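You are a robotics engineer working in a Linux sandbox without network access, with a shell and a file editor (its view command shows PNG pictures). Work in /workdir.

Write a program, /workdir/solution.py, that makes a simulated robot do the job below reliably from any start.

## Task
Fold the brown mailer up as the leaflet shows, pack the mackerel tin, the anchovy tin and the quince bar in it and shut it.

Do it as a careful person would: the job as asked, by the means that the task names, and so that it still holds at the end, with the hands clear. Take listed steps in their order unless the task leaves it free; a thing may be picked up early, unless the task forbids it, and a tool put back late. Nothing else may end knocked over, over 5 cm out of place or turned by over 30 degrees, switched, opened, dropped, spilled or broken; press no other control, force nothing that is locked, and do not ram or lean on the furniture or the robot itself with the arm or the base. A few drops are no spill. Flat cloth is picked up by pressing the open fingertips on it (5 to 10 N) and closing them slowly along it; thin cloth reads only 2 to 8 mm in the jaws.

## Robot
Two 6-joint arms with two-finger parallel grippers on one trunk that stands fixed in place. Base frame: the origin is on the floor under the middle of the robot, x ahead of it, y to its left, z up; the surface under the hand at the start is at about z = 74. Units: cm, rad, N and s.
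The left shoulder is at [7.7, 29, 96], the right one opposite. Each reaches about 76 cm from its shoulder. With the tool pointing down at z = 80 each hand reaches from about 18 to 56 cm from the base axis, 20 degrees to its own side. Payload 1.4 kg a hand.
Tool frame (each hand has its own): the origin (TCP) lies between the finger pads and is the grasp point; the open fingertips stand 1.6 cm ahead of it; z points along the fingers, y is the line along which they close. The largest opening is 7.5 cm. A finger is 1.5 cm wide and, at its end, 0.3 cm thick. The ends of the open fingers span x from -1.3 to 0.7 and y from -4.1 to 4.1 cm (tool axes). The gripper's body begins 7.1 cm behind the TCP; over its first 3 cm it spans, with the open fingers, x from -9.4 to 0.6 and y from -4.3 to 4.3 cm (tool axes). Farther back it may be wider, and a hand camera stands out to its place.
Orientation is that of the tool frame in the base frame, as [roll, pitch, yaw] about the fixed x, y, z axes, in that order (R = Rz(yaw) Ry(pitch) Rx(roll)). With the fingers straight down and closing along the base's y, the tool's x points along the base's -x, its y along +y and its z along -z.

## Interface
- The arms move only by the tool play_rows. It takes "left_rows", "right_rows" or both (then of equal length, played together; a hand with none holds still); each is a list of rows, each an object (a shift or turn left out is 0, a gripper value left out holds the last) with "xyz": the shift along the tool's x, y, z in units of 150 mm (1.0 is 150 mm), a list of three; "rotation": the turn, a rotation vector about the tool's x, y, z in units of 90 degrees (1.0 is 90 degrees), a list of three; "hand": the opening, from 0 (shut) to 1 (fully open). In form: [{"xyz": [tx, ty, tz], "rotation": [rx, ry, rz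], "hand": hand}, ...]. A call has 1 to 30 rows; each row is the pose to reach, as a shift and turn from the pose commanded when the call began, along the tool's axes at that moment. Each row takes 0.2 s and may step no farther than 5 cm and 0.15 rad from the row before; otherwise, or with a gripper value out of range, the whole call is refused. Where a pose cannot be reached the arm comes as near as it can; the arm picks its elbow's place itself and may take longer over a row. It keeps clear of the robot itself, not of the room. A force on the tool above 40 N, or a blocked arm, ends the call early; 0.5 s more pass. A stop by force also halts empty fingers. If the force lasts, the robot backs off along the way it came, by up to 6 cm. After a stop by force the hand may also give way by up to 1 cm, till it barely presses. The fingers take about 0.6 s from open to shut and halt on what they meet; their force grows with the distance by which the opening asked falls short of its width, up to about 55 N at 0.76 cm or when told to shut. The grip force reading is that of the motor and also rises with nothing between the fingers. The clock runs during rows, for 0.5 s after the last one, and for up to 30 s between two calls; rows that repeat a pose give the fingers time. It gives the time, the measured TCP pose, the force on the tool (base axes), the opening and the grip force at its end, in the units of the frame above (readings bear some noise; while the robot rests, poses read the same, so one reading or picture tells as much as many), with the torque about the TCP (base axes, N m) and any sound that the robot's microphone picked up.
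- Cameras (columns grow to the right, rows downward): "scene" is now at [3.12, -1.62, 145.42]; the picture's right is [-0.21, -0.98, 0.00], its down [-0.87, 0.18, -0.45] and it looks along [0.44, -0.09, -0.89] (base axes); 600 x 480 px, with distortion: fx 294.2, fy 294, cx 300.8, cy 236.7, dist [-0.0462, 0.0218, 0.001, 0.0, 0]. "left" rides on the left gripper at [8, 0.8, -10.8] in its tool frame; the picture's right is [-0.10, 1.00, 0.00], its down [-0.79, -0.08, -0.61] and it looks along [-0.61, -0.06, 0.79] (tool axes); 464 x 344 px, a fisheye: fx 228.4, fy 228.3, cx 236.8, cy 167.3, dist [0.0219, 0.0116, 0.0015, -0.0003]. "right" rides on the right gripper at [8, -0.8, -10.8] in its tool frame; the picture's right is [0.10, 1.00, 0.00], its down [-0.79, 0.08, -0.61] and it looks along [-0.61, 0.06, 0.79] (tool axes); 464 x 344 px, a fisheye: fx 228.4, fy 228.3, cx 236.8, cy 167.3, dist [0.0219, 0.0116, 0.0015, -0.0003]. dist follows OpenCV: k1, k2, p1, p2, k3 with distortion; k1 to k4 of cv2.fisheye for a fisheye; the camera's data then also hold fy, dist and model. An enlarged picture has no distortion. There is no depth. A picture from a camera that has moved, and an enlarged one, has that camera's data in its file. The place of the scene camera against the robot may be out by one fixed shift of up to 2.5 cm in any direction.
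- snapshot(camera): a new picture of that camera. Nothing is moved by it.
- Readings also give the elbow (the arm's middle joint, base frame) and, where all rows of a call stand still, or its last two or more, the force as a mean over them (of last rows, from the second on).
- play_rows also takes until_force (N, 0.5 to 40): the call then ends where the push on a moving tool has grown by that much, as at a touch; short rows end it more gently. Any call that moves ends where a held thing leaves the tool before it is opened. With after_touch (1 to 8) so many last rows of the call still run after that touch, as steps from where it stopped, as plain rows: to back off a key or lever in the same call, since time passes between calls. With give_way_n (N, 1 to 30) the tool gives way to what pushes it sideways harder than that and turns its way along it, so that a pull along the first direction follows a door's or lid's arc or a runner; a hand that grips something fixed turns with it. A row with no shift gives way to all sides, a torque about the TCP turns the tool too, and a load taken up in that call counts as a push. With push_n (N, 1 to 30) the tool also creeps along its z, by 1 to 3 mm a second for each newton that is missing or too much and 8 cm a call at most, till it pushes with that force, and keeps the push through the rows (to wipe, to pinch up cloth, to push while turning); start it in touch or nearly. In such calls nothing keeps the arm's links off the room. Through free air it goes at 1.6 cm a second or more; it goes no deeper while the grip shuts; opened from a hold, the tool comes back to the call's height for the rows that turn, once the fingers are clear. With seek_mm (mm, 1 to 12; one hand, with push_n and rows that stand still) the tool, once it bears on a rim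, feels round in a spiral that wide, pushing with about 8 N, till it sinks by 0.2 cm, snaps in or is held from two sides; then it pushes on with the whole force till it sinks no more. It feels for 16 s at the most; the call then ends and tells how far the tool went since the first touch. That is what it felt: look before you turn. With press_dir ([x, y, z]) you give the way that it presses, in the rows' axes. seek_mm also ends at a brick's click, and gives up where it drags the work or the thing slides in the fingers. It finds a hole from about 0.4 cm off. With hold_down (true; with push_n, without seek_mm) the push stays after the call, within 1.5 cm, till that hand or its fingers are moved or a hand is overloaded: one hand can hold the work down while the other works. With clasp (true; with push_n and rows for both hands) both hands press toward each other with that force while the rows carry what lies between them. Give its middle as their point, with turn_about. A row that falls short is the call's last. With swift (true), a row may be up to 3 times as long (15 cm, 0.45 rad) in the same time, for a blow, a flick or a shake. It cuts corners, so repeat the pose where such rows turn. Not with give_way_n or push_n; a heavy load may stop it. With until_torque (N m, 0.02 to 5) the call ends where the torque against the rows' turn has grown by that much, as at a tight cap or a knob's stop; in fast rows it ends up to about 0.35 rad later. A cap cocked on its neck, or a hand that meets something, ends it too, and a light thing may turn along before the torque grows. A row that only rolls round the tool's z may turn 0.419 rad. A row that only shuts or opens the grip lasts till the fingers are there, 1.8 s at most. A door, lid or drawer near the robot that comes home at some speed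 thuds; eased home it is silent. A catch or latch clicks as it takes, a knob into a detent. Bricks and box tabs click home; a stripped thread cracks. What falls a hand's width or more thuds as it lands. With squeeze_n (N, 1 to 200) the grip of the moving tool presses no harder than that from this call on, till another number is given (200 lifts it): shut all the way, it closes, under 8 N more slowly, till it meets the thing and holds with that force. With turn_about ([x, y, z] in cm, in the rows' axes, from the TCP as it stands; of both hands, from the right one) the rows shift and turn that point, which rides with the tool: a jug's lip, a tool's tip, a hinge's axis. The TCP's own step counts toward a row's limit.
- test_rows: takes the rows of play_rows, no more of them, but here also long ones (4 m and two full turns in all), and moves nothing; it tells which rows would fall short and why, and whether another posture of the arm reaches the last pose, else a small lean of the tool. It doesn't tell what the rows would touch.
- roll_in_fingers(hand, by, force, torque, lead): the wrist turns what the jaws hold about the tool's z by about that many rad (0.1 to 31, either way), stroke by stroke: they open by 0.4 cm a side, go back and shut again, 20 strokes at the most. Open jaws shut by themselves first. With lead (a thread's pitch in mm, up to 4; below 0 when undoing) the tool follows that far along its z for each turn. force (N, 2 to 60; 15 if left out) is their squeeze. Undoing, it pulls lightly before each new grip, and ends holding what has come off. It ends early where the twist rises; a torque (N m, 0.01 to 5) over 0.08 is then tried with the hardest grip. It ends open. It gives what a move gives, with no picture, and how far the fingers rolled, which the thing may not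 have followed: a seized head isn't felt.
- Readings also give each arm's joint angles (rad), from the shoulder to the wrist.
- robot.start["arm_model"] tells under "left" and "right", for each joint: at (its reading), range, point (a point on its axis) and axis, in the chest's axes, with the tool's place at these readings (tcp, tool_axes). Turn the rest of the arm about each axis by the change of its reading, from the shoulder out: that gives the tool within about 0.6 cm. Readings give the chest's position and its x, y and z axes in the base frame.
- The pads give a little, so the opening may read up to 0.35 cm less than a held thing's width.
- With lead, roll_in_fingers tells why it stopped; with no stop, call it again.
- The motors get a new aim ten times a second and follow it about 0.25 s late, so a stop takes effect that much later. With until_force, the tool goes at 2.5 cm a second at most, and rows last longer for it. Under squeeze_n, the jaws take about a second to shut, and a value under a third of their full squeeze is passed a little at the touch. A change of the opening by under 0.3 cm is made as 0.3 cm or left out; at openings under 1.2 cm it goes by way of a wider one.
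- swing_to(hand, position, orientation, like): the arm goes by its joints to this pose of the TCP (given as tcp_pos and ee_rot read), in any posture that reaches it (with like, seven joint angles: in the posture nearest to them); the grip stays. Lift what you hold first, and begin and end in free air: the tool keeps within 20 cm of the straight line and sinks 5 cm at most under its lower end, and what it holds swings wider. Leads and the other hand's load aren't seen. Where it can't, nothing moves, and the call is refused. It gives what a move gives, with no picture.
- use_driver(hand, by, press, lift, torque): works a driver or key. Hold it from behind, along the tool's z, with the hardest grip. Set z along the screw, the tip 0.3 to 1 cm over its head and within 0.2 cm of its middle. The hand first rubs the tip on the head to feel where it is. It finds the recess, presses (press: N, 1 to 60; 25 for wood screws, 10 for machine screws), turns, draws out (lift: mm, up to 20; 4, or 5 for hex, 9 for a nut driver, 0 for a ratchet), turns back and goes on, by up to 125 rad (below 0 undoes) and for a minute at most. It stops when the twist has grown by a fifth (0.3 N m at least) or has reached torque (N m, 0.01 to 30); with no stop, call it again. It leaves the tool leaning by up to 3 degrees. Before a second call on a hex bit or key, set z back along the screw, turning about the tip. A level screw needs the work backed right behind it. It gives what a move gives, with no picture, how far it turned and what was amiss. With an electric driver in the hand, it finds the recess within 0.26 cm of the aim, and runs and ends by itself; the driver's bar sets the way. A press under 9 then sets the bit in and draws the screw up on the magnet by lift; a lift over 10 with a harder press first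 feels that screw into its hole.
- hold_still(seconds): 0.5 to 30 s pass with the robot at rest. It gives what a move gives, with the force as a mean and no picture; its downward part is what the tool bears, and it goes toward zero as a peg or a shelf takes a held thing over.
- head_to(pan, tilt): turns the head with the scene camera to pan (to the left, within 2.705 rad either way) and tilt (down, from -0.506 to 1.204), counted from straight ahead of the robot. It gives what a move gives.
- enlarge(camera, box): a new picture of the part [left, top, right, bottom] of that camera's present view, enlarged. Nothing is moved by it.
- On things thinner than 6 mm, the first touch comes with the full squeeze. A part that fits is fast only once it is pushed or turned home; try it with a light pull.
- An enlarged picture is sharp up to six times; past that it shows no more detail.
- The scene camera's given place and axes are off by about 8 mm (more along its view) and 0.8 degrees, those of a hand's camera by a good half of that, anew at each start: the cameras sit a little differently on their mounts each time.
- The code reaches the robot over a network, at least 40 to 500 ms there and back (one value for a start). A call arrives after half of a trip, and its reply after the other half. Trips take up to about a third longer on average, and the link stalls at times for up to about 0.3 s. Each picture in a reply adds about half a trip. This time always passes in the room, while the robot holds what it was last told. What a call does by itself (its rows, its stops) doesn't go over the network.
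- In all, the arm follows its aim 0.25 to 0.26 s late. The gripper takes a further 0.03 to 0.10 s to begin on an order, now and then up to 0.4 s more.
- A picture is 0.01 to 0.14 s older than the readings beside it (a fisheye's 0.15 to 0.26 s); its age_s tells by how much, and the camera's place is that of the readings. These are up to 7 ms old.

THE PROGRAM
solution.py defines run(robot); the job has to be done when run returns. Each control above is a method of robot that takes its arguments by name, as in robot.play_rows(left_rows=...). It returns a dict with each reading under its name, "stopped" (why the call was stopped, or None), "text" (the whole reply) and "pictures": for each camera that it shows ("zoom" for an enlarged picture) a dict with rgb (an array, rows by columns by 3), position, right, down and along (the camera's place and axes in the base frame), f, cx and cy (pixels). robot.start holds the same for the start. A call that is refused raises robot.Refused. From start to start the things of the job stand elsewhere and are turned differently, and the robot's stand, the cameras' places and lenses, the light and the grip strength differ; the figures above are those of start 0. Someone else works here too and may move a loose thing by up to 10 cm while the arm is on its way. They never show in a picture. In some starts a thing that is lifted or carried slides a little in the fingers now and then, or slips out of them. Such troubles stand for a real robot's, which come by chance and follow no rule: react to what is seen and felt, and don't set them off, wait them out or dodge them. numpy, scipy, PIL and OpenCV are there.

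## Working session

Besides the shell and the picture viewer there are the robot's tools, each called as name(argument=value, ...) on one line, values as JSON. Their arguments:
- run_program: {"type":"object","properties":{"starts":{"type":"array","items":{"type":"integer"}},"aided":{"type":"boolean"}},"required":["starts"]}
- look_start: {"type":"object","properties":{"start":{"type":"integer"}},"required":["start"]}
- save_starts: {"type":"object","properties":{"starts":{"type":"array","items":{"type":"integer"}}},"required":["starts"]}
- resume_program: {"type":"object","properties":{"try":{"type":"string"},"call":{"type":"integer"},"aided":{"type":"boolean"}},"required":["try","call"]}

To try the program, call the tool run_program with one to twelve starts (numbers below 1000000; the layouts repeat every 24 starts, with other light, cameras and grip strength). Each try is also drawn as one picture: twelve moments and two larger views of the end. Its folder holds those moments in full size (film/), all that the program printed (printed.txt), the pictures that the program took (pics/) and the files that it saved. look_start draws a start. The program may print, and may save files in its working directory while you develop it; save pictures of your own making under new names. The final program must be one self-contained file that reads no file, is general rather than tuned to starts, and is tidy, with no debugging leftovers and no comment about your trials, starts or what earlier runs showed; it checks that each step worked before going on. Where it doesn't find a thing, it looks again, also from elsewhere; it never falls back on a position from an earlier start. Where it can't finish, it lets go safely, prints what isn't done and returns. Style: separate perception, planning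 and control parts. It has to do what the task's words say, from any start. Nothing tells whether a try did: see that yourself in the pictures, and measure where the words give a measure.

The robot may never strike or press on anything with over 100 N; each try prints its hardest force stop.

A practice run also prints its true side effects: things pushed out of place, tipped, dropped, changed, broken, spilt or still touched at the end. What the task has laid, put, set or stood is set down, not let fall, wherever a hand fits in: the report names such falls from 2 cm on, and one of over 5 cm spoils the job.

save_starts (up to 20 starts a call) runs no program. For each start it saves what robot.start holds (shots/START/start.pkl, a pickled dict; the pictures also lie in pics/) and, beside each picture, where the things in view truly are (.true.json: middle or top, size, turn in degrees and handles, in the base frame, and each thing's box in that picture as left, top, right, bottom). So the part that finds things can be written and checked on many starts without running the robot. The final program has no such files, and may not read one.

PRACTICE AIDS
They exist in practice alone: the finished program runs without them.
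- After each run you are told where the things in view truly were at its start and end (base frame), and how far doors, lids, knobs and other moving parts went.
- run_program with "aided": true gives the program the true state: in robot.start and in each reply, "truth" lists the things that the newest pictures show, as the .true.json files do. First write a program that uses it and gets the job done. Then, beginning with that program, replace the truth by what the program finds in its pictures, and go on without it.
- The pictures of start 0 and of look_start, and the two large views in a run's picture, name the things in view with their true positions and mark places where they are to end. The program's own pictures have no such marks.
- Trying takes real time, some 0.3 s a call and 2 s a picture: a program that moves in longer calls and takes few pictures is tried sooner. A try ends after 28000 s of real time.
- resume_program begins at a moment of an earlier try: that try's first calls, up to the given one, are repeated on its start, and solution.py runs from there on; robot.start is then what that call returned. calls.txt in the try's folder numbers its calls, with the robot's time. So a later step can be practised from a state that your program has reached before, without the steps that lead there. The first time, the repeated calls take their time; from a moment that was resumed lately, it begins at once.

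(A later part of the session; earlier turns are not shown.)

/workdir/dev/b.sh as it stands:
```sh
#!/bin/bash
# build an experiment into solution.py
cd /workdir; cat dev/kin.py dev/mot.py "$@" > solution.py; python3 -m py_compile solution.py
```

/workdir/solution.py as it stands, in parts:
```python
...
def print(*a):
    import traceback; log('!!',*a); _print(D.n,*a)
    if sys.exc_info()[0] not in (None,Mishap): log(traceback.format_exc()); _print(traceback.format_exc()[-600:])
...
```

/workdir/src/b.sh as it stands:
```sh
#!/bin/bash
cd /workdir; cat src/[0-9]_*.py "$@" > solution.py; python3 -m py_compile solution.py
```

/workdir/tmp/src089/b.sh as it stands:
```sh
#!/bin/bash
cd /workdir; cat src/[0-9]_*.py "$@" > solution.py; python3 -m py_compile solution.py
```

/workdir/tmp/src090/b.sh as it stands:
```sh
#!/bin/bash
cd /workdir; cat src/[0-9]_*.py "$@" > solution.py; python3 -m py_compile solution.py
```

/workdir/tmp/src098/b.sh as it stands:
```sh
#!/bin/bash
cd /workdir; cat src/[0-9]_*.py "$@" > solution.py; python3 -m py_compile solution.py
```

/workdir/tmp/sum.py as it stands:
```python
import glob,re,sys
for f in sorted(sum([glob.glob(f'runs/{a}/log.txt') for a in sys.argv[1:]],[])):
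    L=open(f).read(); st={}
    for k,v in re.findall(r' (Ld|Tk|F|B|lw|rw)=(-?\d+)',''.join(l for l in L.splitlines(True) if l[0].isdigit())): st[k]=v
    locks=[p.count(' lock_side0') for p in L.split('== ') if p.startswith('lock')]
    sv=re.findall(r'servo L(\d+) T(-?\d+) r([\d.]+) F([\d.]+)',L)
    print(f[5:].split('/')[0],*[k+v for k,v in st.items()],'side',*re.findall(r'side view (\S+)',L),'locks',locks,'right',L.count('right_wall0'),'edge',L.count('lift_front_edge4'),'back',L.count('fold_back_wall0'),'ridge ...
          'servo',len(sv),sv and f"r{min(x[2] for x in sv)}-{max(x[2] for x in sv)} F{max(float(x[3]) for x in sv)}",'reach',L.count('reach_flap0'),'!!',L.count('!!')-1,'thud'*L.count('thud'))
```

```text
truly, at the end (base frame, cm): brown mailer middle [43.0, 0.3, 74.1], turned -87.0 degrees; brown mailer left wall top middle [42.5, 10.4, 80.5], turned to 80.2 degrees (shut 90.0, open 0.0); brown mailer right wall top middle [43.4, -9.7, 80.5], turned to 80.9 degrees (shut 90.0, open 0.0); brown mailer left outer wall middle [42.5, 10.7, 77.3], turned to 89.6 degrees (shut 90.0, open 0.0); brown mailer left inner wall middle [42.5, 10.0, 77.5], turned to 99.0 degrees (shut 90.0, open 0.0); brown mailer right outer wall middle [43.4, -10.0, 77.3], turned to 89.6 degrees (shut 90.0, open 0.0); brown mailer left lid wing middle [42.6, 9.3, 77.9], turned to 95.7 degrees (shut 90.0, open 0.0); brown mailer right inner wall middle [43.4, -9.3, 77.5], turned to 98.4 degrees (shut 90.0, open 0.0); brown mailer right lid wing middle [43.3, -8.3, 77.9], turned to 103.3 degrees (shut 90.0, open 0.0)
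truly, parts that move: brown mailer right inner wall turns from 90 (shut) to 0 (open) degrees: 0 at the start, -0.1 to 110.3 on the way, 98.4 at the end; brown mailer right wall top turns from 90 (shut) to 0 (open) degrees: 0 at the start, 0 to 99.1 on the way, 80.9 at the end; brown mailer right outer wall turns from 90 (shut) to 0 (open) degrees: 0 at the start, 0 to 90.4 on the way, 89.6 at the end; brown mailer left inner wall turns from 90 (shut) to 0 (open) degrees: 0 at the start, 0 to 108.4 on the way, 99 at the end; brown mailer right back ear turns from 90 (shut) to 0 (open) degrees: 0 at the start, -32.9 to 170.1 on the way, 89.6 at the end; brown mailer right front ear turns from 90 (shut) to 0 (open) degrees: -0 at the start, -30.1 to 172 on the way, 89.6 at the end; brown mailer left wall top turns from 90 (shut) to 0 (open) degrees: 0 at the start, 0 to 99.1 on the way, 80.2 at the end; brown mailer left front ear turns from 90 (shut) to 0 (open) degrees: -0 at the start, -30.1 to 168.6 on the way, 89.6 at the end
141 Trying to raise the front wall: the left fingers stand 0.0 cm apart, which does not fit the front wall.
419 The mailer is folded, packed and shut.

start 136: the program ran to its end; ended at 867 s after 432 calls; force stops 0; side effects: none; picture: runs/098_start136/film.png
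truly, at the start (base frame, cm): brown mailer middle [46.2, -7.2, 74.1], turned 74.0 degrees; mackerel tin middle [65.2, 44.5, 75.0], turned -81.0 degrees; brown mailer inside top [45.8, -7.1, 74.3], turned 74.0 degrees; anchovy tin middle [44.6, 27.7, 74.9], turned -33.0 degrees; quince bar middle [46.8, -36.6, 74.9], turned -74.0 degrees; brown mailer left back ear middle [33.6, -16.9, 74.1], turned to 0.0 degrees (shut 90.0, open 0.0); brown mailer left lid wing middle [24.7, -12.9, 74.1], turned to 0.0 degrees (shut 90.0, open 0.0); brown mailer back wall middle [37.0, -4.5, 74.1], turned to -0.0 degrees (shut 90.0, open 0.0); brown mailer lid middle [28.0, -1.9, 74.1], turned to -0.0 degrees (shut 90.0, open 0.0); brown mailer left outer wall middle [42.4, -20.2, 74.1], turned to 0.0 degrees (shut 90.0, open 0.0); brown mailer left wall top middle [41.5, -23.5, 74.1], turned to 0.0 degrees (shut 90.0, open 0.0); brown mailer tuck flap middle [19.4, 0.6, 74.1], turned to -0.0 degrees (shut 90.0, open 0.0); brown mailer left inner wall middle [40.5, -26.8, 74.1], turned to 0.0 degrees (shut 90.0, open 0.0); brown mailer right lid wing middle [31.2, 9.2, 74.1], turned to 0.0 degrees (shut 90.0, open 0.0); brown mailer right back ear middle [40.8, 7.8, 74.1], turned to 0.0 degrees (shut 90.0, open 0.0); brown mailer left front ear middle [51.7, -22.2, 74.1], turned to -0.0 degrees (shut 90.0, open 0.0)
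truly, at the end (base frame, cm): brown mailer right wall top middle [41.5, -10.5, 80.5], turned to 80.9 degrees (shut 90.0, open 0.0); brown mailer left wall top middle [41.0, 9.5, 80.5], turned to 81.6 degrees (shut 90.0, open 0.0); brown mailer right outer wall middle [41.5, -10.8, 77.3], turned to 89.6 degrees (shut 90.0, open 0.0); brown mailer left outer wall middle [41.0, 9.9, 77.3], turned to 89.6 degrees (shut 90.0, open 0.0); brown mailer right inner wall middle [41.5, -10.1, 77.5], turned to 98.3 degrees (shut 90.0, open 0.0); brown mailer left inner wall middle [41.1, 9.2, 77.4], turned to 97.7 degrees (shut 90.0, open 0.0); brown mailer left lid wing middle [41.1, 8.5, 77.9], turned to 94.9 degrees (shut 90.0, open 0.0); brown mailer right lid wing middle [41.4, -9.1, 77.9], turned to 103.3 degrees (shut 90.0, open 0.0)
truly, parts that move: brown mailer left back ear turns from 90 (shut) to 0 (open) degrees: 0 at the start, -30.3 to 172 on the way, 89.6 at the end; brown mailer left lid wing turns from 90 (shut) to 0 (open) degrees: 0 at the start, 0 to 172 on the way, 94.9 at the end; brown mailer back wall turns from 90 (shut) to 0 (open) degrees: -0 at the start, -0 to 149.9 on the way, 91.2 at the end; brown mailer lid turns from 90 (shut) to 0 (open) degrees: -0 at the start, -8.9 to 91 on the way, 90.9 at the end; brown mailer left outer wall turns from 90 (shut) to 0 (open) degrees: 0 at the start, 0 to 90.4 on the way, 89.6 at the end; brown mailer left wall top turns from 90 (shut) to 0 (open) degrees: 0 at the start, 0 to 99.3 on the way, 81.6 at the end; brown mailer tuck flap turns from 90 (shut) to 0 (open) degrees: -0 at the start, -2 to 123.8 on the way, 88.7 at the end; brown mailer left inner wall turns from 90 (shut) to 0 (open) degrees: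 0 at the start, 0 to 100 on the way, 97.7 at the end
432 The mailer is folded, packed and shut.

start 137: the program ran to its end; ended at 827 s after 408 calls; force stops 0; side effects: none; picture: runs/098_start137/film.png
truly, at the start (base frame, cm): brown mailer middle [39.3, -6.4, 74.1], turned -131.0 degrees; mackerel tin middle [69.2, 30.3, 75.0], turned -154.0 degrees; brown mailer inside top [39.7, -6.7, 74.3], turned -131.0 degrees; anchovy tin middle [37.1, 20.5, 74.9], turned 46.0 degrees; quince bar middle [51.3, -39.5, 74.9], turned -132.0 degrees; brown mailer right outer wall middle [30.5, -16.6, 74.1], turned to 0.0 degrees (shut 90.0, open 0.0); brown mailer right back ear middle [38.0, -22.3, 74.1], turned to 0.0 degrees (shut 90.0, open 0.0); brown mailer right wall top middle [28.2, -19.2, 74.1], turned to 0.0 degrees (shut 90.0, open 0.0); brown mailer left front ear middle [40.7, 9.5, 74.1], turned to -0.0 degrees (shut 90.0, open 0.0); brown mailer back wall middle [46.5, -12.7, 74.1], turned to -0.0 degrees (shut 90.0, open 0.0); brown mailer right inner wall middle [25.9, -21.8, 74.1], turned to 0.0 degrees (shut 90.0, open 0.0); brown mailer right front ear middle [23.8, -9.9, 74.1], turned to -0.0 degrees (shut 90.0, open 0.0); brown mailer right lid wing middle [46.1, -27.7, 74.1], turned to 0.0 degrees (shut 90.0, open 0.0); brown mailer front wall middle [32.2, -0.2, 74.1], turned to 0.0 degrees (shut 90.0, open 0.0); brown mailer lid middle [53.6, -18.9, 74.1], turned to 0.0 degrees (shut 90.0, open 0.0); brown mailer left outer wall middle [48.2, 3.7, 74.1], turned to 0.0 degrees (shut 90.0, open 0.0)
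truly, at the end (base frame, cm): brown mailer middle [42.2, 0.8, 74.1], turned -85.0 degrees; brown mailer left wall top middle [41.3, 10.8, 80.5], turned to 80.3 degrees (shut 90.0, open 0.0); brown mailer left outer wall middle [41.3, 11.1, 77.3], turned to 89.6 degrees (shut 90.0, open 0.0); brown mailer right wall top middle [43.0, -9.2, 80.5], turned to 80.4 degrees (shut 90.0, open 0.0); brown mailer left inner wall middle [41.4, 10.4, 77.5], turned to 99.0 degrees (shut 90.0, open 0.0); brown mailer left lid wing middle [41.4, 9.8, 77.9], turned to 95.6 degrees (shut 90.0, open 0.0); brown mailer right outer wall middle [43.1, -9.5, 77.3], turned to 89.6 degrees (shut 90.0, open 0.0); brown mailer right inner wall middle [43.0, -8.8, 77.5], turned to 98.8 degrees (shut 90.0, open 0.0); brown mailer right lid wing middle [42.9, -7.8, 77.9], turned to 103.3 degrees (shut 90.0, open 0.0)
truly, parts that move: brown mailer right outer wall turns from 90 (shut) to 0 (open) degrees: 0 at the start, 0 to 90.4 on the way, 89.6 at the end; brown mailer right back ear turns from 90 (shut) to 0 (open) degrees: 0 at the start, -32.3 to 169.9 on the way, 89.6 at the end; brown mailer right wall top turns from 90 (shut) to 0 (open) degrees: 0 at the start, -0.1 to 99.2 on the way, 80.4 at the end; brown mailer left front ear turns from 90 (shut) to 0 (open) degrees: -0 at the start, -29.3 to 172 on the way, 89.6 at the end; brown mailer back wall turns from 90 (shut) to 0 (open) degrees: -0 at the start, -0 to 150.5 on the way, 91.1 at the end; brown mailer right inner wall turns from 90 (shut) to 0 (open) degrees: 0 at the start, -0.1 to 110 on the way, 98.8 at the end; brown mailer right front ear turns from 90 (shut) to 0 (open) degrees: -0 at the start, -29.3 to 172 on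 the way, 89.6 at the end; brown mailer right lid wing turns from 90 (shut) to 0 (open) degrees: 0 at the start, 0 to 172 on the way, 103.3 at the end
408 The mailer is folded, packed and shut.

start 138: the program ran to its end; ended at 783 s after 453 calls; force stops 0; side effects: none; picture: runs/098_start138/film.png
truly, at the start (base frame, cm): brown mailer middle [39.4, 1.6, 74.1], turned -79.0 degrees; mackerel tin middle [62.2, 29.5, 75.0], turned -73.0 degrees; brown mailer inside top [39.8, 1.7, 74.3], turned -79.0 degrees; anchovy tin middle [44.9, 38.9, 74.9], turned -102.0 degrees; quince bar middle [35.1, -29.4, 74.9], turned -10.0 degrees; brown mailer left front ear middle [27.8, 12.5, 74.1], turned to -0.0 degrees (shut 90.0, open 0.0); brown mailer left wall top middle [36.3, 18.3, 74.1], turned to 0.0 degrees (shut 90.0, open 0.0); brown mailer left outer wall middle [37.0, 14.9, 74.1], turned to 0.0 degrees (shut 90.0, open 0.0); brown mailer left inner wall middle [35.7, 21.7, 74.1], turned to 0.0 degrees (shut 90.0, open 0.0); brown mailer front wall middle [30.1, -0.1, 74.1], turned to 0.0 degrees (shut 90.0, open 0.0); brown mailer right front ear middle [32.5, -12.7, 74.1], turned to -0.0 degrees (shut 90.0, open 0.0); brown mailer left back ear middle [46.3, 16.0, 74.1], turned to 0.0 degrees (shut 90.0, open 0.0); brown mailer right outer wall middle [41.9, -11.6, 74.1], turned to 0.0 degrees (shut 90.0, open 0.0); brown mailer right wall top middle [42.5, -15.1, 74.1], turned to 0.0 degrees (shut 90.0, open 0.0); brown mailer right inner wall middle [43.2, -18.4, 74.1], turned to 0.0 degrees (shut 90.0, open 0.0); brown mailer back wall middle [48.8, 3.4, 74.1], turned to -0.0 degrees (shut 90.0, open 0.0)
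truly, at the end (base frame, cm): brown mailer middle [41.8, 0.1, 74.1], turned -85.0 degrees; brown mailer left wall top middle [40.8, 10.0, 80.5], turned to 80.1 degrees (shut 90.0, open 0.0); brown mailer left outer wall middle [40.8, 10.4, 77.3], turned to 89.6 degrees (shut 90.0, open 0.0); brown mailer right wall top middle [42.7, -9.9, 80.5], turned to 80.6 degrees (shut 90.0, open 0.0); brown mailer left inner wall middle [40.9, 9.7, 77.5], turned to 99.1 degrees (shut 90.0, open 0.0); brown mailer left lid wing middle [40.9, 9.0, 77.9], turned to 95.4 degrees (shut 90.0, open 0.0); brown mailer right outer wall middle [42.7, -10.2, 77.3], turned to 89.6 degrees (shut 90.0, open 0.0); brown mailer right inner wall middle [42.6, -9.5, 77.5], turned to 98.7 degrees (shut 90.0, open 0.0); brown mailer right lid wing middle [42.5, -8.6, 77.9], turned to 103.3 degrees (shut 90.0, open 0.0)
truly, parts that move: brown mailer left front ear turns from 90 (shut) to 0 (open) degrees: -0 at the start, -30.2 to 172 on the way, 89.6 at the end; brown mailer left wall top turns from 90 (shut) to 0 (open) degrees: 0 at the start, 0 to 99.3 on the way, 80.1 at the end; brown mailer left outer wall turns from 90 (shut) to 0 (open) degrees: 0 at the start, 0 to 90.4 on the way, 89.6 at the end; brown mailer left inner wall turns from 90 (shut) to 0 (open) degrees: 0 at the start, 0 to 108.4 on the way, 99.1 at the end; brown mailer front wall turns from 90 (shut) to 0 (open) degrees: 0 at the start, 0 to 149.8 on the way, 89.3 at the end; brown mailer right front ear turns from 90 (shut) to 0 (open) degrees: -0 at the start, -30.2 to 172 on the way, 89.6 at the end; brown mailer left back ear turns from 90 (shut) to 0 (open) degrees: 0 at the start, -29.9 to 172 on the way, 89.6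 at the end; brown mailer right outer wall turns from 90 (shut) to 0 (open) degrees: 0 at the start, 0 to 90.4 on the way, 89.6 at the end
175 Trying to raise the front wall: the left fingers stand 0.0 cm apart, which does not fit the front wall.
453 The mailer is folded, packed and shut.

start 140: the program ran to its end; ended at 827 s after 427 calls; force stops 0; side effects: none; picture: runs/098_start140/film.png
truly, at the start (base frame, cm): brown mailer middle [37.6, 6.3, 74.1], turned -111.0 degrees; mackerel tin middle [41.3, 43.1, 75.0], turned 139.0 degrees; brown mailer inside top [37.9, 6.1, 74.3], turned -111.0 degrees; anchovy tin middle [30.7, 32.0, 74.9], turned -8.0 degrees; quince bar middle [54.0, -20.5, 74.9], turned -65.0 degrees; brown mailer left front ear middle [33.5, 21.7, 74.1], turned to -0.0 degrees (shut 90.0, open 0.0); brown mailer right front ear middle [24.1, -2.3, 74.1], turned to -0.0 degrees (shut 90.0, open 0.0); brown mailer right outer wall middle [32.6, -6.3, 74.1], turned to -0.0 degrees (shut 90.0, open 0.0); brown mailer right wall top middle [31.4, -9.5, 74.1], turned to 0.0 degrees (shut 90.0, open 0.0); brown mailer right inner wall middle [30.1, -12.7, 74.1], turned to 0.0 degrees (shut 90.0, open 0.0); brown mailer front wall middle [28.7, 9.8, 74.1], turned to 0.0 degrees (shut 90.0, open 0.0); brown mailer left wall top middle [43.8, 22.1, 74.1], turned to 0.0 degrees (shut 90.0, open 0.0); brown mailer left outer wall middle [42.5, 18.8, 74.1], turned to 0.0 degrees (shut 90.0, open 0.0); brown mailer left inner wall middle [45.0, 25.3, 74.1], turned to 0.0 degrees (shut 90.0, open 0.0); brown mailer right back ear middle [41.6, -9.1, 74.1], turned to 0.0 degrees (shut 90.0, open 0.0); brown mailer back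 wall middle [46.5, 2.8, 74.1], turned to 0.0 degrees (shut 90.0, open 0.0)
truly, at the end (base frame, cm): brown mailer middle [42.3, 0.8, 74.1], turned -86.0 degrees; brown mailer left wall top middle [41.5, 10.7, 80.5], turned to 80.2 degrees (shut 90.0, open 0.0); brown mailer left outer wall middle [41.5, 11.1, 77.3], turned to 89.6 degrees (shut 90.0, open 0.0); brown mailer left inner wall middle [41.5, 10.4, 77.5], turned to 99.1 degrees (shut 90.0, open 0.0); brown mailer right wall top middle [43.0, -9.2, 80.5], turned to 80.2 degrees (shut 90.0, open 0.0); brown mailer left lid wing middle [41.6, 9.7, 77.9], turned to 95.4 degrees (shut 90.0, open 0.0); brown mailer right outer wall middle [43.1, -9.6, 77.3], turned to 89.6 degrees (shut 90.0, open 0.0); brown mailer right inner wall middle [43.0, -8.9, 77.5], turned to 99.1 degrees (shut 90.0, open 0.0); brown mailer right lid wing middle [42.9, -7.9, 77.9], turned to 103.3 degrees (shut 90.0, open 0.0)
truly, parts that move: brown mailer left front ear turns from 90 (shut) to 0 (open) degrees: -0 at the start, -29.5 to 170.8 on the way, 89.6 at the end; brown mailer right front ear turns from 90 (shut) to 0 (open) degrees: -0 at the start, -29.5 to 171.9 on the way, 89.6 at the end; brown mailer right outer wall turns from 90 (shut) to 0 (open) degrees: -0 at the start, -0 to 90.4 on the way, 89.6 at the end; brown mailer right wall top turns from 90 (shut) to 0 (open) degrees: 0 at the start, 0 to 99.2 on the way, 80.2 at the end; brown mailer right inner wall turns from 90 (shut) to 0 (open) degrees: 0 at the start, 0 to 109.4 on the way, 99.1 at the end; brown mailer front wall turns from 90 (shut) to 0 (open) degrees: 0 at the start, 0 to 149.6 on the way, 89.3 at the end; brown mailer left wall top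 turns from 90 (shut) to 0 (open) degrees: 0 at the start, 0 to 99.3 on the way, 80.2 at the end; brown mailer left outer wall turns from 90 (shut) to 0 (open) degrees: 0 at the start, 0 to 90.4 on the way, 89.6 at the end
427 The mailer is folded, packed and shut.

start 142: the program ran to its end; ended at 984 s after 464 calls; force stops 1, the hardest at 40 N; side effects: none; picture: runs/098_start142/film.png
truly, at the start (base frame, cm): brown mailer middle [35.3, 8.9, 74.1], turned -97.0 degrees; mackerel tin middle [56.8, 31.5, 75.0], turned 109.0 degrees; brown mailer inside top [35.7, 8.8, 74.3], turned -97.0 degrees; anchovy tin middle [44.9, 49.8, 74.9], turned -91.0 degrees; quince bar middle [38.5, -35.3, 74.9], turned -4.0 degrees; brown mailer right front ear middle [24.5, -2.8, 74.1], turned to -0.0 degrees (shut 90.0, open 0.0); brown mailer left wall top middle [37.3, 25.7, 74.1], turned to 0.0 degrees (shut 90.0, open 0.0); brown mailer left inner wall middle [37.7, 29.1, 74.1], turned to 0.0 degrees (shut 90.0, open 0.0); brown mailer left outer wall middle [36.9, 22.3, 74.1], turned to 0.0 degrees (shut 90.0, open 0.0); brown mailer right outer wall middle [33.8, -4.6, 74.1], turned to 0.0 degrees (shut 90.0, open 0.0); brown mailer right wall top middle [33.4, -8.0, 74.1], turned to 0.0 degrees (shut 90.0, open 0.0); brown mailer right inner wall middle [33.0, -11.4, 74.1], turned to 0.0 degrees (shut 90.0, open 0.0); brown mailer left front ear middle [27.5, 22.7, 74.1], turned to -0.0 degrees (shut 90.0, open 0.0); brown mailer left back ear middle [46.2, 20.5, 74.1], turned to 0.0 degrees (shut 90.0, open 0.0); brown mailer front wall middle [25.9, 9.9, 74.1], turned to 0.0 degrees (shut 90.0, open 0.0); brown mailer right back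 ear middle [43.2, -5.0, 74.1], turned to 0.0 degrees (shut 90.0, open 0.0)
truly, at the end (base frame, cm): brown mailer right wall top middle [42.9, -10.1, 80.5], turned to 81.7 degrees (shut 90.0, open 0.0); brown mailer left wall top middle [42.5, 10.0, 80.5], turned to 80.2 degrees (shut 90.0, open 0.0); brown mailer right outer wall middle [42.9, -10.4, 77.3], turned to 89.6 degrees (shut 90.0, open 0.0); brown mailer left outer wall middle [42.5, 10.3, 77.3], turned to 89.6 degrees (shut 90.0, open 0.0); brown mailer right inner wall middle [42.9, -9.7, 77.4], turned to 97.6 degrees (shut 90.0, open 0.0); brown mailer left inner wall middle [42.5, 9.6, 77.5], turned to 99.0 degrees (shut 90.0, open 0.0); brown mailer left lid wing middle [42.6, 8.9, 77.9], turned to 95.4 degrees (shut 90.0, open 0.0); brown mailer right lid wing middle [42.9, -8.7, 77.9], turned to 103.3 degrees (shut 90.0, open 0.0)
truly, parts that move: brown mailer right front ear turns from 90 (shut) to 0 (open) degrees: -0 at the start, -28.8 to 172 on the way, 89.6 at the end; brown mailer left wall top turns from 90 (shut) to 0 (open) degrees: 0 at the start, 0 to 99.3 on the way, 80.2 at the end; brown mailer left inner wall turns from 90 (shut) to 0 (open) degrees: 0 at the start, 0 to 110.4 on the way, 99 at the end; brown mailer left outer wall turns from 90 (shut) to 0 (open) degrees: 0 at the start, 0 to 90.4 on the way, 89.6 at the end; brown mailer right outer wall turns from 90 (shut) to 0 (open) degrees: 0 at the start, -0.2 to 90.4 on the way, 89.6 at the end; brown mailer right wall top turns from 90 (shut) to 0 (open) degrees: 0 at the start, -0.1 to 99.3 on the way, 81.7 at the end; brown mailer right inner wall turns from 90 (shut) to 0 (open) degrees: 0 at the start, -0.1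 to 99.4 on the way, 97.6 at the end; brown mailer left front ear turns from 90 (shut) to 0 (open) degrees: -0 at the start, -28.8 to 169.6 on the way, 89.6 at the end
169 Trying to raise the front wall: the left fingers stand 0.0 cm apart, which does not fit the front wall.
303 Trying to lock the left wall: stopped in row 16 (left hand): the force on the tool passed its limit at 40 N (the readings are from after the stop); the commanded pose is now the measured one.
464 The mailer is folded, packed and shut.
```

```bash
cd /workdir; diff -rq src tmp/src098; python3 tmp/sum.py '098_*'; dev/lg 098_start142 298 330 130; for r in runs/098_*; do echo -n "${r#runs/} "; for g in m a q; do grep -o " $g:[^ ]*\( t[0-9.]*\)\?" $r/log.txt | tail -1 | tr '\n' ' '; done; grep -o "box [^ ]*" $r/log.txt | tail -1; done
```

```text
098_start120 F89 B91 Ld91 Tk89 lw95 rw103 side 85.8,88.7 locks [6, 4] right 2 edge 1 back 1 ridge 0 clicks 4 servo 16 r4.4-5.9 F6.6 reach 2 !! 0 
098_start122 F89 B91 Ld91 Tk89 lw95 rw103 side 90.5,89.8 locks [2, 3] right 1 edge 2 back 1 ridge 0 clicks 4 servo 15 r4.7-5.9 F5.7 reach 2 !! 1 
098_start127 F88 B91 Ld91 lw96 rw103 Tk89 side 93.0,67.8 locks [1, 2] right 1 edge 1 back 1 ridge 0 clicks 4 servo 14 r4.7-5.6 F5.2 reach 2 !! 0 
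098_start130 F89 B89 Ld91 lw96 rw103 Tk88 side 87.2,75.9 locks [3, 1] right 1 edge 1 back 1 ridge 0 clicks 4 servo 22 r4.5-6.3 F6.2 reach 3 !! 0 
098_start133 F89 B91 Ld91 lw96 rw103 Tk88 side 88.4,75.9 locks [5, 3] right 1 edge 1 back 1 ridge 0 clicks 4 servo 23 r4.7-6.2 F6.0 reach 3 !! 0 
098_start135 F89 B91 Ld91 lw96 rw103 Tk89 side 88.1,73.6 locks [2, 1] right 1 edge 2 back 1 ridge 0 clicks 4 servo 15 r4.5-6.3 F6.2 reach 2 !! 1 
098_start136 F89 B89 Ld91 lw96 rw103 Tk89 side 88.8,73.2 locks [4, 1] right 1 edge 1 back 1 ridge 0 clicks 4 servo 24 r4.7-6.3 F6.7 reach 3 !! 0 
098_start137 F89 B91 Ld91 lw96 rw103 Tk89 side 91.4,90.0 locks [2, 3] right 1 edge 1 back 1 ridge 0 clicks 4 servo 16 r4.5-5.5 F5.7 reach 2 !! 0 
098_start138 F90 B89 Ld91 lw96 rw103 Tk89 side 90.2,73.2 locks [3, 3] right 1 edge 2 back 1 ridge 0 clicks 4 servo 15 r4.7-5.4 F5.7 reach 2 !! 1 
098_start140 F89 B91 Ld91 Tk88 lw96 rw103 side 92.1,90.0 locks [4, 4] right 1 edge 1 back 1 ridge 0 clicks 4 servo 15 r4.6-5.4 F5.8 reach 2 !! 0 
098_start142 F89 B89 Ld91 lw96 rw103 Tk89 side 87.8,73.2 locks [1, 1] right 1 edge 2 back 1 ridge 0 clicks 4 servo 20 r4.6-6.8 F6.5 reach 3 !! 2 
098_start99 F89 B91 Ld91 lw95 rw103 Tk89 side 89.5,74.1 locks [2, 1] right 1 edge 1 back 1 ridge 0 clicks 4 servo 24 r4.2-6.3 F6.4 reach 3 !! 0 
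298 lift_side2 |l -20.7,-3.2,0.3 d-0.4,-0.5,-0.8
299 lift_side3 box 41.8,-0.5,-100 lo=8 lt=5 li=4 |r 3.3,-6.7,3.5 w0.23
300 lift_side4 lt=1 li=1 |l -27.4,-1.6,11.4 d-0.2,-0.3,-0.6
== lock the left wall (call 302, 622s)
   stop stopped in row 16 (left hand): the force on the tool passed its limit at 40 N (the reading
303 turn_side_over0 |l -23.9,-1.4,0.7 d-3.3,-0.4,-0.3 |r 3.3,-6.4,3.7 w0.23
!! Trying to lock the left wall: stopped in row 16 (left hand): the force on the tool passed its limit at 40 N (the readings are f
313 grip_front1 box 42.3,-0.6,-101 |r 3.3,-6.4,3.6 w0.23
316 turn_side_over0 |l -21.1,-1.3,0.5 d-0.3,-0.2,-0.5 |r 3.7,-6.6,3.3 w0.23
317 turn_side_over1 lo=88 lt=6 li=5 |l -10.4,-1.2,9.9
318 turn_side_over2 lt=31 li=13 |l -7.7,-1.5,9.6 d1.2,-0.5,0.4 w1.51 |r 3.3,-6.7,3.4 w0.23
319 turn_side_over3 lt=87 |l -5.2,-1.7,6.1 d-0.5,-0.7,-0.6 w6.64 |r 3.6,-6.6,3.3 w0.23
320 roll_side_down0 lt=99 li=52 |l -10.2,-1.5,2.0 w3.28
   stop stopped in row 7 (left hand): the held thing left the tool; the commanded pose is now the
322 roll_side_down1 lt=70 li=108 |l -10.2,-1.5,1.7 w1.13
323 lock_side0 li=110 |l -9.8,-1.4,1.8 w0.9
   heard click, click
324 lock_side1 lt=80 li=100 |l -9.8,-2.0,-0.1 d0.1,-1.0,-1.1 w0.9
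329 let_go0 |r 7.6,-6.7,10.5 d0.3,-0.3,-0.9 w3.31
== pack the mackerel tin (call 331, 700s)
   good m None None
098_start120  m:42.3,4.1,1.3,6  a:43.0,-2.7,1.2,-177  q:42.3,3.1,3.2,-176 box 42.4,0.4,-86
098_start122  m:42.6,4.4,1.3,-173  a:43.3,-2.4,1.2,-173  q:42.5,3.7,3.2,7 box 43.2,0.2,-87
098_start127  m:42.5,4.4,1.3,7  a:43.0,-2.7,1.2,3  q:42.2,3.6,3.2,4 box 42.3,-0.2,-86
098_start130  m:42.2,4.5,1.3,-169  a:43.1,-2.1,1.2,6  q:42.2,3.8,3.2,-171 box 42.8,0.8,-86
098_start133  m:43.4,4.8,1.3,-172  a:43.8,-1.4,1.2,6  q:42.7,4.2,3.2,4 box 43.1,1.0,-86
098_start135  m:42.7,4.0,1.3,-177  a:42.7,-2.8,1.2,3  q:43.0,3.8,3.2,3 box 43.1,0.3,-88
098_start136  m:42.0,3.4,1.3,-176  a:41.4,-3.5,1.2,2  q:41.2,2.4,3.2,4 box 41.4,-0.4,-89
098_start137  m:42.0,4.5,1.4,-173  a:42.5,-2.1,1.2,7  q:42.2,3.7,3.3,-176 box 42.2,0.6,-86
098_start138  m:41.1,3.9,1.3,11  a:42.5,-2.7,1.2,-170  q:41.4,3.1,3.2,9 box 41.9,-0.1,-84
098_start140  m:42.6,4.6,1.3,-173  a:42.9,-2.1,1.2,9  q:42.5,3.8,3.2,3 box 42.3,0.8,-86
098_start142  m:42.4,3.7,1.3,-179  a:42.7,-3.2,1.2,-180  q:43.1,3.5,3.2,1 box 42.9,-0.2,-89
098_start99  m:42.3,4.4,1.3,0  a:42.5,-2.4,1.2,-176  q:42.6,3.7,3.2,0 box 42.9,0.4,-90
```

```bash
cd /workdir && src/b.sh && awk 'length>130{print FILENAME": "FNR": "length": "$0}' solution.py; echo "over120: $(awk 'length>120' solution.py | wc -l)"; python3 - <<'E'
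import ast,re,collections
src=open('/workdir/solution.py').read(); tree=ast.parse(src)
words=collections.Counter(re.findall(r'[A-Za-z_][A-Za-z_0-9]*',src))
loads=collections.Counter([n.id for n in ast.walk(tree) if isinstance(n,ast.Name) and isinstance(n.ctx,ast.Load)]+[n.attr for n in ast.walk(tree) if isinstance(n,ast.Attribute) and isinstance(n.ctx,ast.Load)])
for n in ast.walk(tree):
    if isinstance(n,(ast.FunctionDef,ast.ClassDef)) and not loads[n.name] and not n.name.startswith('__'): print('unused def',n.name)
    if isinstance(n,ast.Name) and isinstance(n.ctx,ast.Store) and not loads[n.id] and n.id!='_': print('unused name',n.id,n.lineno)
    if isinstance(n,ast.Attribute) and isinstance(n.ctx,ast.Store) and not loads[n.attr]: print('unused attr',n.attr,n.lineno)
    if isinstance(n,(ast.Import,ast.ImportFrom)):
        for a in n.names:
            if not loads[(a.asname or a.name)]: print('unused import',a.name)
    if isinstance(n,ast.FunctionDef):
        L={m.id for m in ast.walk(n) if isinstance(m,ast.Name) and isinstance(m.ctx,ast.Load)}
        for a in n.args.args+n.args.kwonlyargs:
            if a.arg not in L and a.arg not in('self','_'): print('unused arg',n.name,a.arg)
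        for m in ast.walk(n):
            if isinstance(m,ast.Name) and isinstance(m.ctx,ast.Store) and m.id not in L and m.id!='_': print('unused local',n.name,m.id)
# defaults never overridden
calls=collections.defaultdict(list)
for n in ast.walk(tree):
    if isinstance(n,ast.Call): calls[getattr(n.func,'id',None) or getattr(n.func,'attr',None)].append(n)
for n in ast.walk(tree):
    if isinstance(n,ast.FunctionDef) and n.args.defaults and calls[n.name]:
        args=[a.arg for a in n.args.args if a.arg!='self']
        for a in args[len(args)-len(n.args.defaults):]:
            i=args.index(a)
            if not any(len(c.args)>i or any(isinstance(x,ast.Starred) for x in c.args) or any(k.arg in(a,None) for k in c.keywords) for c in calls[n.name]): print('default never set',n.name,a)
E
grep -n -i "truth\|open(\|pickle\|debug\|trial\|TODO\|start [0-9]" solution.py
```

```text
solution.py: 722: 133:             mailer = max([mailer] + [mailer.but({crease: angle}) for angle in np.arange(low, high, max(0.7 * per_cm, 4))], key=merit)
solution.py: 971: 132:     spots = sorted(spots_for(hand, (38, 39.5, 51.5, 53.5), np.arange(39, 54, 1.5)), key=lambda spot: math.dist(spot[:2], place[:2]))
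solution.py: 1055: 132:     yield Move({hand: [grasp_aim(beside_box(hand, pose), OVER_WALL), at(0.9, OVER_WALL), at(0.5, 7)]}, step=3, holds=width_of(good))
solution.py: 2222: 132:         self.achieve('place the box for shutting', lambda: self.lies_at(SHUTTING_POSE) and not self.arms.holds('right', FRONT_WALL),
over120: 45
unused arg __missing__ key
default never set edge_samples spacing
default never set likely_placings count
default never set calibration_aims count
default never set ridge_aim y
```

```bash
cd /workdir && sed -n 125,400p src/3_plan.py
```

```text
            (35, 45), (2, 16), (83, 89), (15, 35, 55), (80, 130, 180), range(0, 360, 45)):
        aim = Aim(np.array([x, y * SIDE[hand], z]), leaning(tilt, toward * SIDE[hand], camera))
        sight = aim.rotation.T @ (target - aim.position) - (8, 0, -10.8)
        if unit(sight) @ (-0.7, 0, 0.71) > 0.7 and feasible(hand, aim, 0.15):
            joints = inverse_kinematics(hand, aim.position, aim.rotation)
            centres, radii = arm_spheres(hand, joints)
            if (centres[:, 2] - radii).min() > TABLE + 6 and (centres[:, 0] + radii).max() < 57:
                options.append((unit(sight) @ (-0.45, 0, 0.89), joints * (1, 1, 1, 1, 2, 0.7), aim))
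    chosen = [max(options, key=lambda option: option[0])]
    while len(chosen) < count:
        chosen.append(max(options, key=lambda option: option[0] ** 3 * min(np.linalg.norm(option[1] - other[1])
                                                                           for other in chosen)))
    return [aim for _, _, aim in sorted(chosen, key=lambda option: option[1][5])]


# ---- Moving the goods. A place is x, y and yaw; a grip is x, y, the camera's side and the lean toward it.

PACKING_LEAN = 25
LEANS = (PACKING_LEAN, 12, 0, 38, -12)
GRASP_HEIGHT, OVER_WALL = 0.35, 9.8


def on_table(place, height=0.0):
    return np.array([place[0], place[1], TABLE + height])


def hand_for(place):
    return 'left' if place[1] > 0 else 'right'


def reach_to(place):
    return math.dist(place[:2], shoulder(hand_for(place))[:2])


def homeward(hand, place):
    return heading_of(shoulder(hand) - on_table(place))


def grasp_aim(grip, lift=0.0):
    return Aim(on_table(grip, GRASP_HEIGHT + lift), leaning(grip[3], grip[2], grip[2]))


def width_of(good):
    return good.name, good.width - 0.5, good.width + 0.3


def top_of(good, place):
    """Points all over a good's top."""
    grid = itertools.product(np.linspace(-0.5, 0.5, 13) * good.length, np.linspace(-0.5, 0.5, 7) * good.width, [good.height])
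    return np.array(list(grid)) @ turned(z=place[2]).T + on_table(place)


class Clutter:
    """What a good, and the hand that moves it, have to keep clear of."""

    def __init__(self, good, places, mailer, table):
        grid = np.array(list(itertools.product(np.linspace(0, 1, 21), np.linspace(0, 1, 15))))
        card = [(low + grid * (high - low)) @ rotation[:, :2].T + shift
                for low, high, rotation, shift in zip(PANEL_LOW, PANEL_HIGH, *mailer.placements())]
        points = np.vstack(card + [top_of(other, place) for other, place in places.items() if other != good])
        self.everything, self.raised = KDTree(points[:, :2]), KDTree(points[points[:, 2] > TABLE + 1])
        self.good, self.table = good, table

    def room_at(self, place):
        """How far the good would lie from other things and from the table's edge."""
        top = top_of(self.good, place)[:, :2]
        return min(self.everything.query(top)[0].min(), self.table.inset(*top.T).min() + 2)

    def bars(self, way):
        return min(self.raised.query(on_table(point, 2))[0] for point in way) < 7

    def admits(self, hand, aim, opening=FULL_OPENING):
        if not feasible(hand, aim):
            return False
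        centres, radii = arm_spheres(hand, inverse_kinematics(hand, aim.position, aim.rotation), opening)
        return (self.raised.query(centres)[0] - radii).min() > 0.4


def grip_on(hand, place, clutter, leans=LEANS):
    """A grip across a good at this place; None if the hand cannot take it there."""
    headings = sorted((place[2], place[2] + 180), key=lambda heading: abs(wrap(heading - homeward(hand, place))))
    for heading, lean in itertools.product(headings, leans):
        grip = np.array([*place[:2], heading, lean])
        if all(clutter.admits(hand, grasp_aim(grip, lift).drawn_back(back))
               for lift, back in ((0, 0), (1.2, 0), (4, 0), (2.3, 3.3), (1.2, 6.7), (0, 10))):
            return grip
    return None


def fits_grip(place, grip):
    return place is not None and math.dist(place[:2], grip[:2]) < 2 and abs(wrap(2 * (place[2] - grip[2]))) < 24


def out_of_the_way(place, margin=0.0):
    """Whether a good lies outside the room that the blank and the hands sweep."""
    pivot = Frame(FLAT_POSE).point(*PIVOT)
    nearest = pivot[0], np.clip(place[1], pivot[1] - 10, pivot[1])
    return math.dist(place[:2], nearest) > BLANK_RADIUS + 7 + margin and abs(place[1]) > 27


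def spots_for(hand, xs, ys):
    """Places on a hand's side, each pointing at its shoulder."""
    return [np.array([x, y * SIDE[hand], homeward(hand, (x, y * SIDE[hand]))]) for x in xs for y in ys]


def parking_places(hand, place, clutter, lean):
    """The free places out of the way, at either end of the hand's easy reach, the nearest first."""
    spots = sorted(spots_for(hand, (38, 39.5, 51.5, 53.5), np.arange(39, 54, 1.5)), key=lambda spot: math.dist(spot[:2], place[:2]))
    return [spot for spot in spots if out_of_the_way(spot, 1.8) and clutter.room_at(spot) > 2
            and all(grip_on(hand, spot, clutter, [one]) is not None for one in {lean, PACKING_LEAN})]


def sliding_goal(hand, place, clutter):
    """A place where the hand can take a good, with as free a way to it as there is."""
    def merit(spot):
        room = [min(clutter.room_at((*point, place[2])), 3.5) for point in np.linspace(place[:2], spot[:2], 9)[2:]]
        return 10 * room[-1] + 6 * min(room) + 6 * np.mean(room) - math.dist(place[:2], spot[:2])

    for spot in sorted(spots_for(hand, range(39, 64, 3), range(12, 52, 3)), key=merit, reverse=True):
        short = spot[:2] - 2.5 * level(spot[2])[:2]
        if math.dist(spot[:2], place[:2]) > 3 and all(
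                grip_on(hand, (*short, place[2] + turn), clutter) is not None for turn in (-10, 10)):
            return spot
    raise Mishap('there is no room to slide a good to')


def sliding_aim(hand, good, place, roll):
    """Shut fingers on a good's top. With the camera rolled to one side the hand can lean far back."""
    toward = homeward(hand, place)
    rotation = leaning(np.interp(reach_to(place), (36, 54, 64, 72, 76), (0, 25, 42, 58, 68)), toward, toward - roll * SIDE[hand])
    return Aim(on_table(place, good.height), rotation, -min(good.squeeze - 0.5, 7) * UP)


def plan_slide(hand, good, place, clutter):
    """Draws a good toward a better place with a fingertip on the far rim of its top. The fingertip creeps,
    and at the near rim it would tip the good over, so the stroke is short."""
    goal = sliding_goal(hand, place, clutter)
    way = unit(on_table(goal) - on_table(place))
    to_rim = 1 / max(np.abs(cos_sin(heading_of(way) - place[2])) / (good.length / 2 - 0.4, good.width / 2 - 0.4))
    behind = max(part * to_rim for part in (0, 0.4, 0.7, 1) if not part or reach_to(on_table(place) - part * to_rim * way) < 73)
    stroke = min(math.dist(place[:2], goal[:2]) + 1, 1.5 * (behind + to_rim - 0.6) + 1)
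    strokes = [[sliding_aim(hand, good, on_table(place) + (part * (stroke - late) - behind + late) * way, roll)
                for part in (0, 0.5, 1)] for late in (0, behind / 2) for roll in (90, 0, -90)]
    aims = next((aims for aims in strokes if clutter.admits(hand, aims[0], 0)), strokes[0])
    yield from plan_press(hand, aims[0], 4)
    yield Move({hand: [aim.but(force=aim.force + 2.5 * way) for aim in aims[1:]]}, step=0.8)
    yield Move({hand: [aims[-1].slack(), aims[-1].shifted(7 * UP)]})


def plan_approach(hand, grip):
    yield Move({hand: [grasp_aim(grip).drawn_back(10, FULL_OPENING)]}, step=4.5)


def plan_straddle(hand, grip):
    """The open fingers come just below a good's top, where they would press only lightly if it had been moved."""
    yield Move({hand: [grasp_aim(grip, 3.5)] * 2 + [grasp_aim(grip, 1.3)]}, step=1)


def plan_grasp(hand, good, grip):
    aim = grasp_aim(grip)
    yield Move({hand: [aim.but(force=-2 * UP)]}, step=1)
    yield Move({hand: [aim.but(opening=good.width + 1.2)]}, squeeze=good.squeeze)
    yield Move({hand: [aim.but(opening=0)]}, wait=18, holds=width_of(good))


def plan_carry(hand, good, grip, goal, clutter):
    """Carries a good low over the table, turning it the way that the wrist can go."""
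    way = np.linspace(grip[:2], goal[:2], 8)
    rolls = np.linspace(*(wrap(end[2] - homeward(hand, end)) for end in (grip, goal)), 8)
    lift = 4.5 if clutter.bars(way) else 2
    yield Move({hand: [grasp_aim(grip, lift)]}, step=1, holds=width_of(good))
    yield Move({hand: [grasp_aim((*at, homeward(hand, at) + roll, grip[3]), lift) for at, roll in zip(way, rolls)]},
               step=2.5, holds=width_of(good))


def plan_set_down(hand, good, aim):
    yield Move({hand: [aim.shifted(UP), aim.but(force=-3 * UP)]}, step=1, within=2.7)
    yield Move({hand: [aim.slack(good.width + 0.9)] * 4 + [aim.shifted(3 * UP)]}, squeeze=FULL_SQUEEZE)
    yield Move({hand: [aim.shifted(7 * UP).drawn_back(3)]})


def beside_box(hand, pose):
    """The grip with which a good waits before it is lifted over the side wall."""
    return np.array([*Frame(pose, hand).point(17.5, -0.5)[:2], pose[2] - 90, PACKING_LEAN])


def plan_into_box(hand, good, pose, spot):
    """Lifts a good over the side wall, with room for it to sag in the fingers, and sets it down at `spot`."""
    def at(short, lift):
        return grasp_aim((*Frame(pose).point(spot[0], spot[1] - short)[:2], pose[2] - 90, PACKING_LEAN), lift)

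    yield Move({hand: [grasp_aim(beside_box(hand, pose), OVER_WALL), at(0.9, OVER_WALL), at(0.5, 7)]}, step=3, holds=width_of(good))
    yield from plan_set_down(hand, good, at(0, spot[2]))


def plan_out_of_box(hand, good, pose, aim):
    """Takes back a good that has not gone in."""
    beside = beside_box(hand, pose)
    high = grasp_aim(beside, OVER_WALL)
    yield Move({hand: [aim.shifted((high.point[2] - aim.point[2]) * UP), high]})
    yield from plan_set_down(hand, good, grasp_aim(beside))


# ---- Sliding the flat blank

FINGER_SPOTS = [(0, -9), (0, 9.5), (0, 19), (0, 28)] + [(m * x, y) for m in (1, -1) for x, y in (
    (7, -9.5), (12.5, -9.3), (12.5, 9.3), (7.5, 3.5), (7.5, -3.5), (13.5, 3.5), (13.5, -3.5), (20.5, 3), (20.5, -3),
    (7, 9.5), (6.5, 16), (6.5, 22), (5, 28))]


def reaching(hand, point):
    """The hand leaning toward its shoulder, the more the farther off the point is."""
    far = math.dist(shoulder(hand)[:2], point[:2])
    return leaning(min(np.interp(far, (40, 54, 64), (12, 35, 45)), 3 * (point[0] - 31)), *2 * [homeward(hand, point)])


def poses_between(pose, goal, part, count):
    """Poses for part of the way to a goal, turning about the pivot."""
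    start, end = (np.append(Frame(p).point(*PIVOT)[:2], pose[2] + wrap(p[2] - pose[2])) for p in (pose, goal))
    return [np.append(Frame(p).point(*-PIVOT)[:2], p[2]) for p in np.linspace(start, start + part * (end - start), count)]


def sliding_tracks(pose, goal):
    """Tracks for two fingertips, far apart on the blank, that take it as far as they can toward a goal."""
    if np.linalg.norm(Frame(pose).point(*PIVOT) - Frame(goal).point(*PIVOT)) > 9:
        goal = np.append(Frame(goal).point(*PIVOT)[:2] - (turned(z=pose[2]) @ PIVOT)[:2], pose[2])
    turn, options = abs(wrap(goal[2] - pose[2])), []
    for part in np.array([1, 0.75, 0.5, 0.3]) * min(1.25, 75 / max(turn, 1)):
        frames = [Frame(p) for p in poses_between(pose, goal, part, 2 + int(turn * part / 12))]
        tracks = [np.array([frame.point(*spot, CARD) for frame in frames]) for spot in FINGER_SPOTS]
        left, right = ([track for track in tracks if 30 < track[:, 0].min() and track[:, 0].max() < 54
                        and (track[:, 1] * SIDE[hand]).min() > -6
                        and all(feasible(hand, Aim(p, reaching(hand, p))) for p in track[[0, -1]])] for hand in SIDE)
        options += [(part * min(np.linalg.norm(a[0] - b[0]), 34) ** 1.5, {'left': a, 'right': b})
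                    for a, b in itertools.product(left, right) if (a[:, 1] - b[:, 1]).min() > 15]
    if not options:
        raise Mishap('the blank lies out of reach')
    return max(options, key=lambda option: option[0])[1]


def plan_slide_blank(pose, goal, press):
    paths = {}
    for hand, track in sliding_tracks(pose, goal).items():
        ways = np.gradient(track, axis=0)
        ways /= np.maximum(np.linalg.norm(ways, axis=1, keepdims=True), 0.3)
        paths[hand] = [Aim(point, reaching(hand, point), press * (0.55 * way - UP)) for point, way in zip(track, ways)]
    yield Move({hand: [path[0].shifted(6 * UP, 0), path[0].shifted(1.5 * UP)] for hand, path in paths.items()}, step=4)
    yield Move({hand: [path[0].but(force=-press * UP)] for hand, path in paths.items()}, step=0.8)
    yield Move(paths)
    yield Move({hand: [path[-1].slack(), path[-1].shifted(5 * UP)] for hand, path in paths.items()})


# ---- The front and back walls. Card springs back by almost half, so each crease is bent far past its angle.

FRONT_WALL = ('front wall', 0.1, 1.2)


def plan_lift_front_edge(pose, attempt):
    """The right hand holds the back wall down while a left fingertip pushes against the blank's front
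    edge and takes it up by friction. The back crease gives, and the edge stays clear of the table."""
    frame, x, radius = Frame(pose), (5, 4, -2.5, 6)[attempt % 4], 19.06

    def at_edge(out, z, force=(0, 0), angle=0):
        rotation = turned(x=angle / 4) @ turned(z=12) @ turned(y=8) @ leaning(10, -90, 0)
        return frame.aim((x, 6.4 - out, z), rotation, (0, *force), FULL_OPENING, finger(FULL_OPENING / 2 + PAD))

    def on_arc(angle, push=8.0, lift=1.5, gap=0.0):
        c, s = cos_sin(angle)
        return at_edge((radius + gap) * c, (radius + gap) * s, (push * c + lift * s, lift * c - push * s), angle)

    def holding(brace=0):
        return frame.aim((x, 9.5, CARD), leaning(25, 90, 0), (0, -brace, -22))

    yield from plan_press('right', holding(), 7)
    yield Move({'left': [at_edge(radius + 2.5, 6), at_edge(radius + 1.4, 1.2)]}, step=4)
    yield Move({'left': [at_edge(radius + 1.4, 0, (0, -4))]}, step=1)
```

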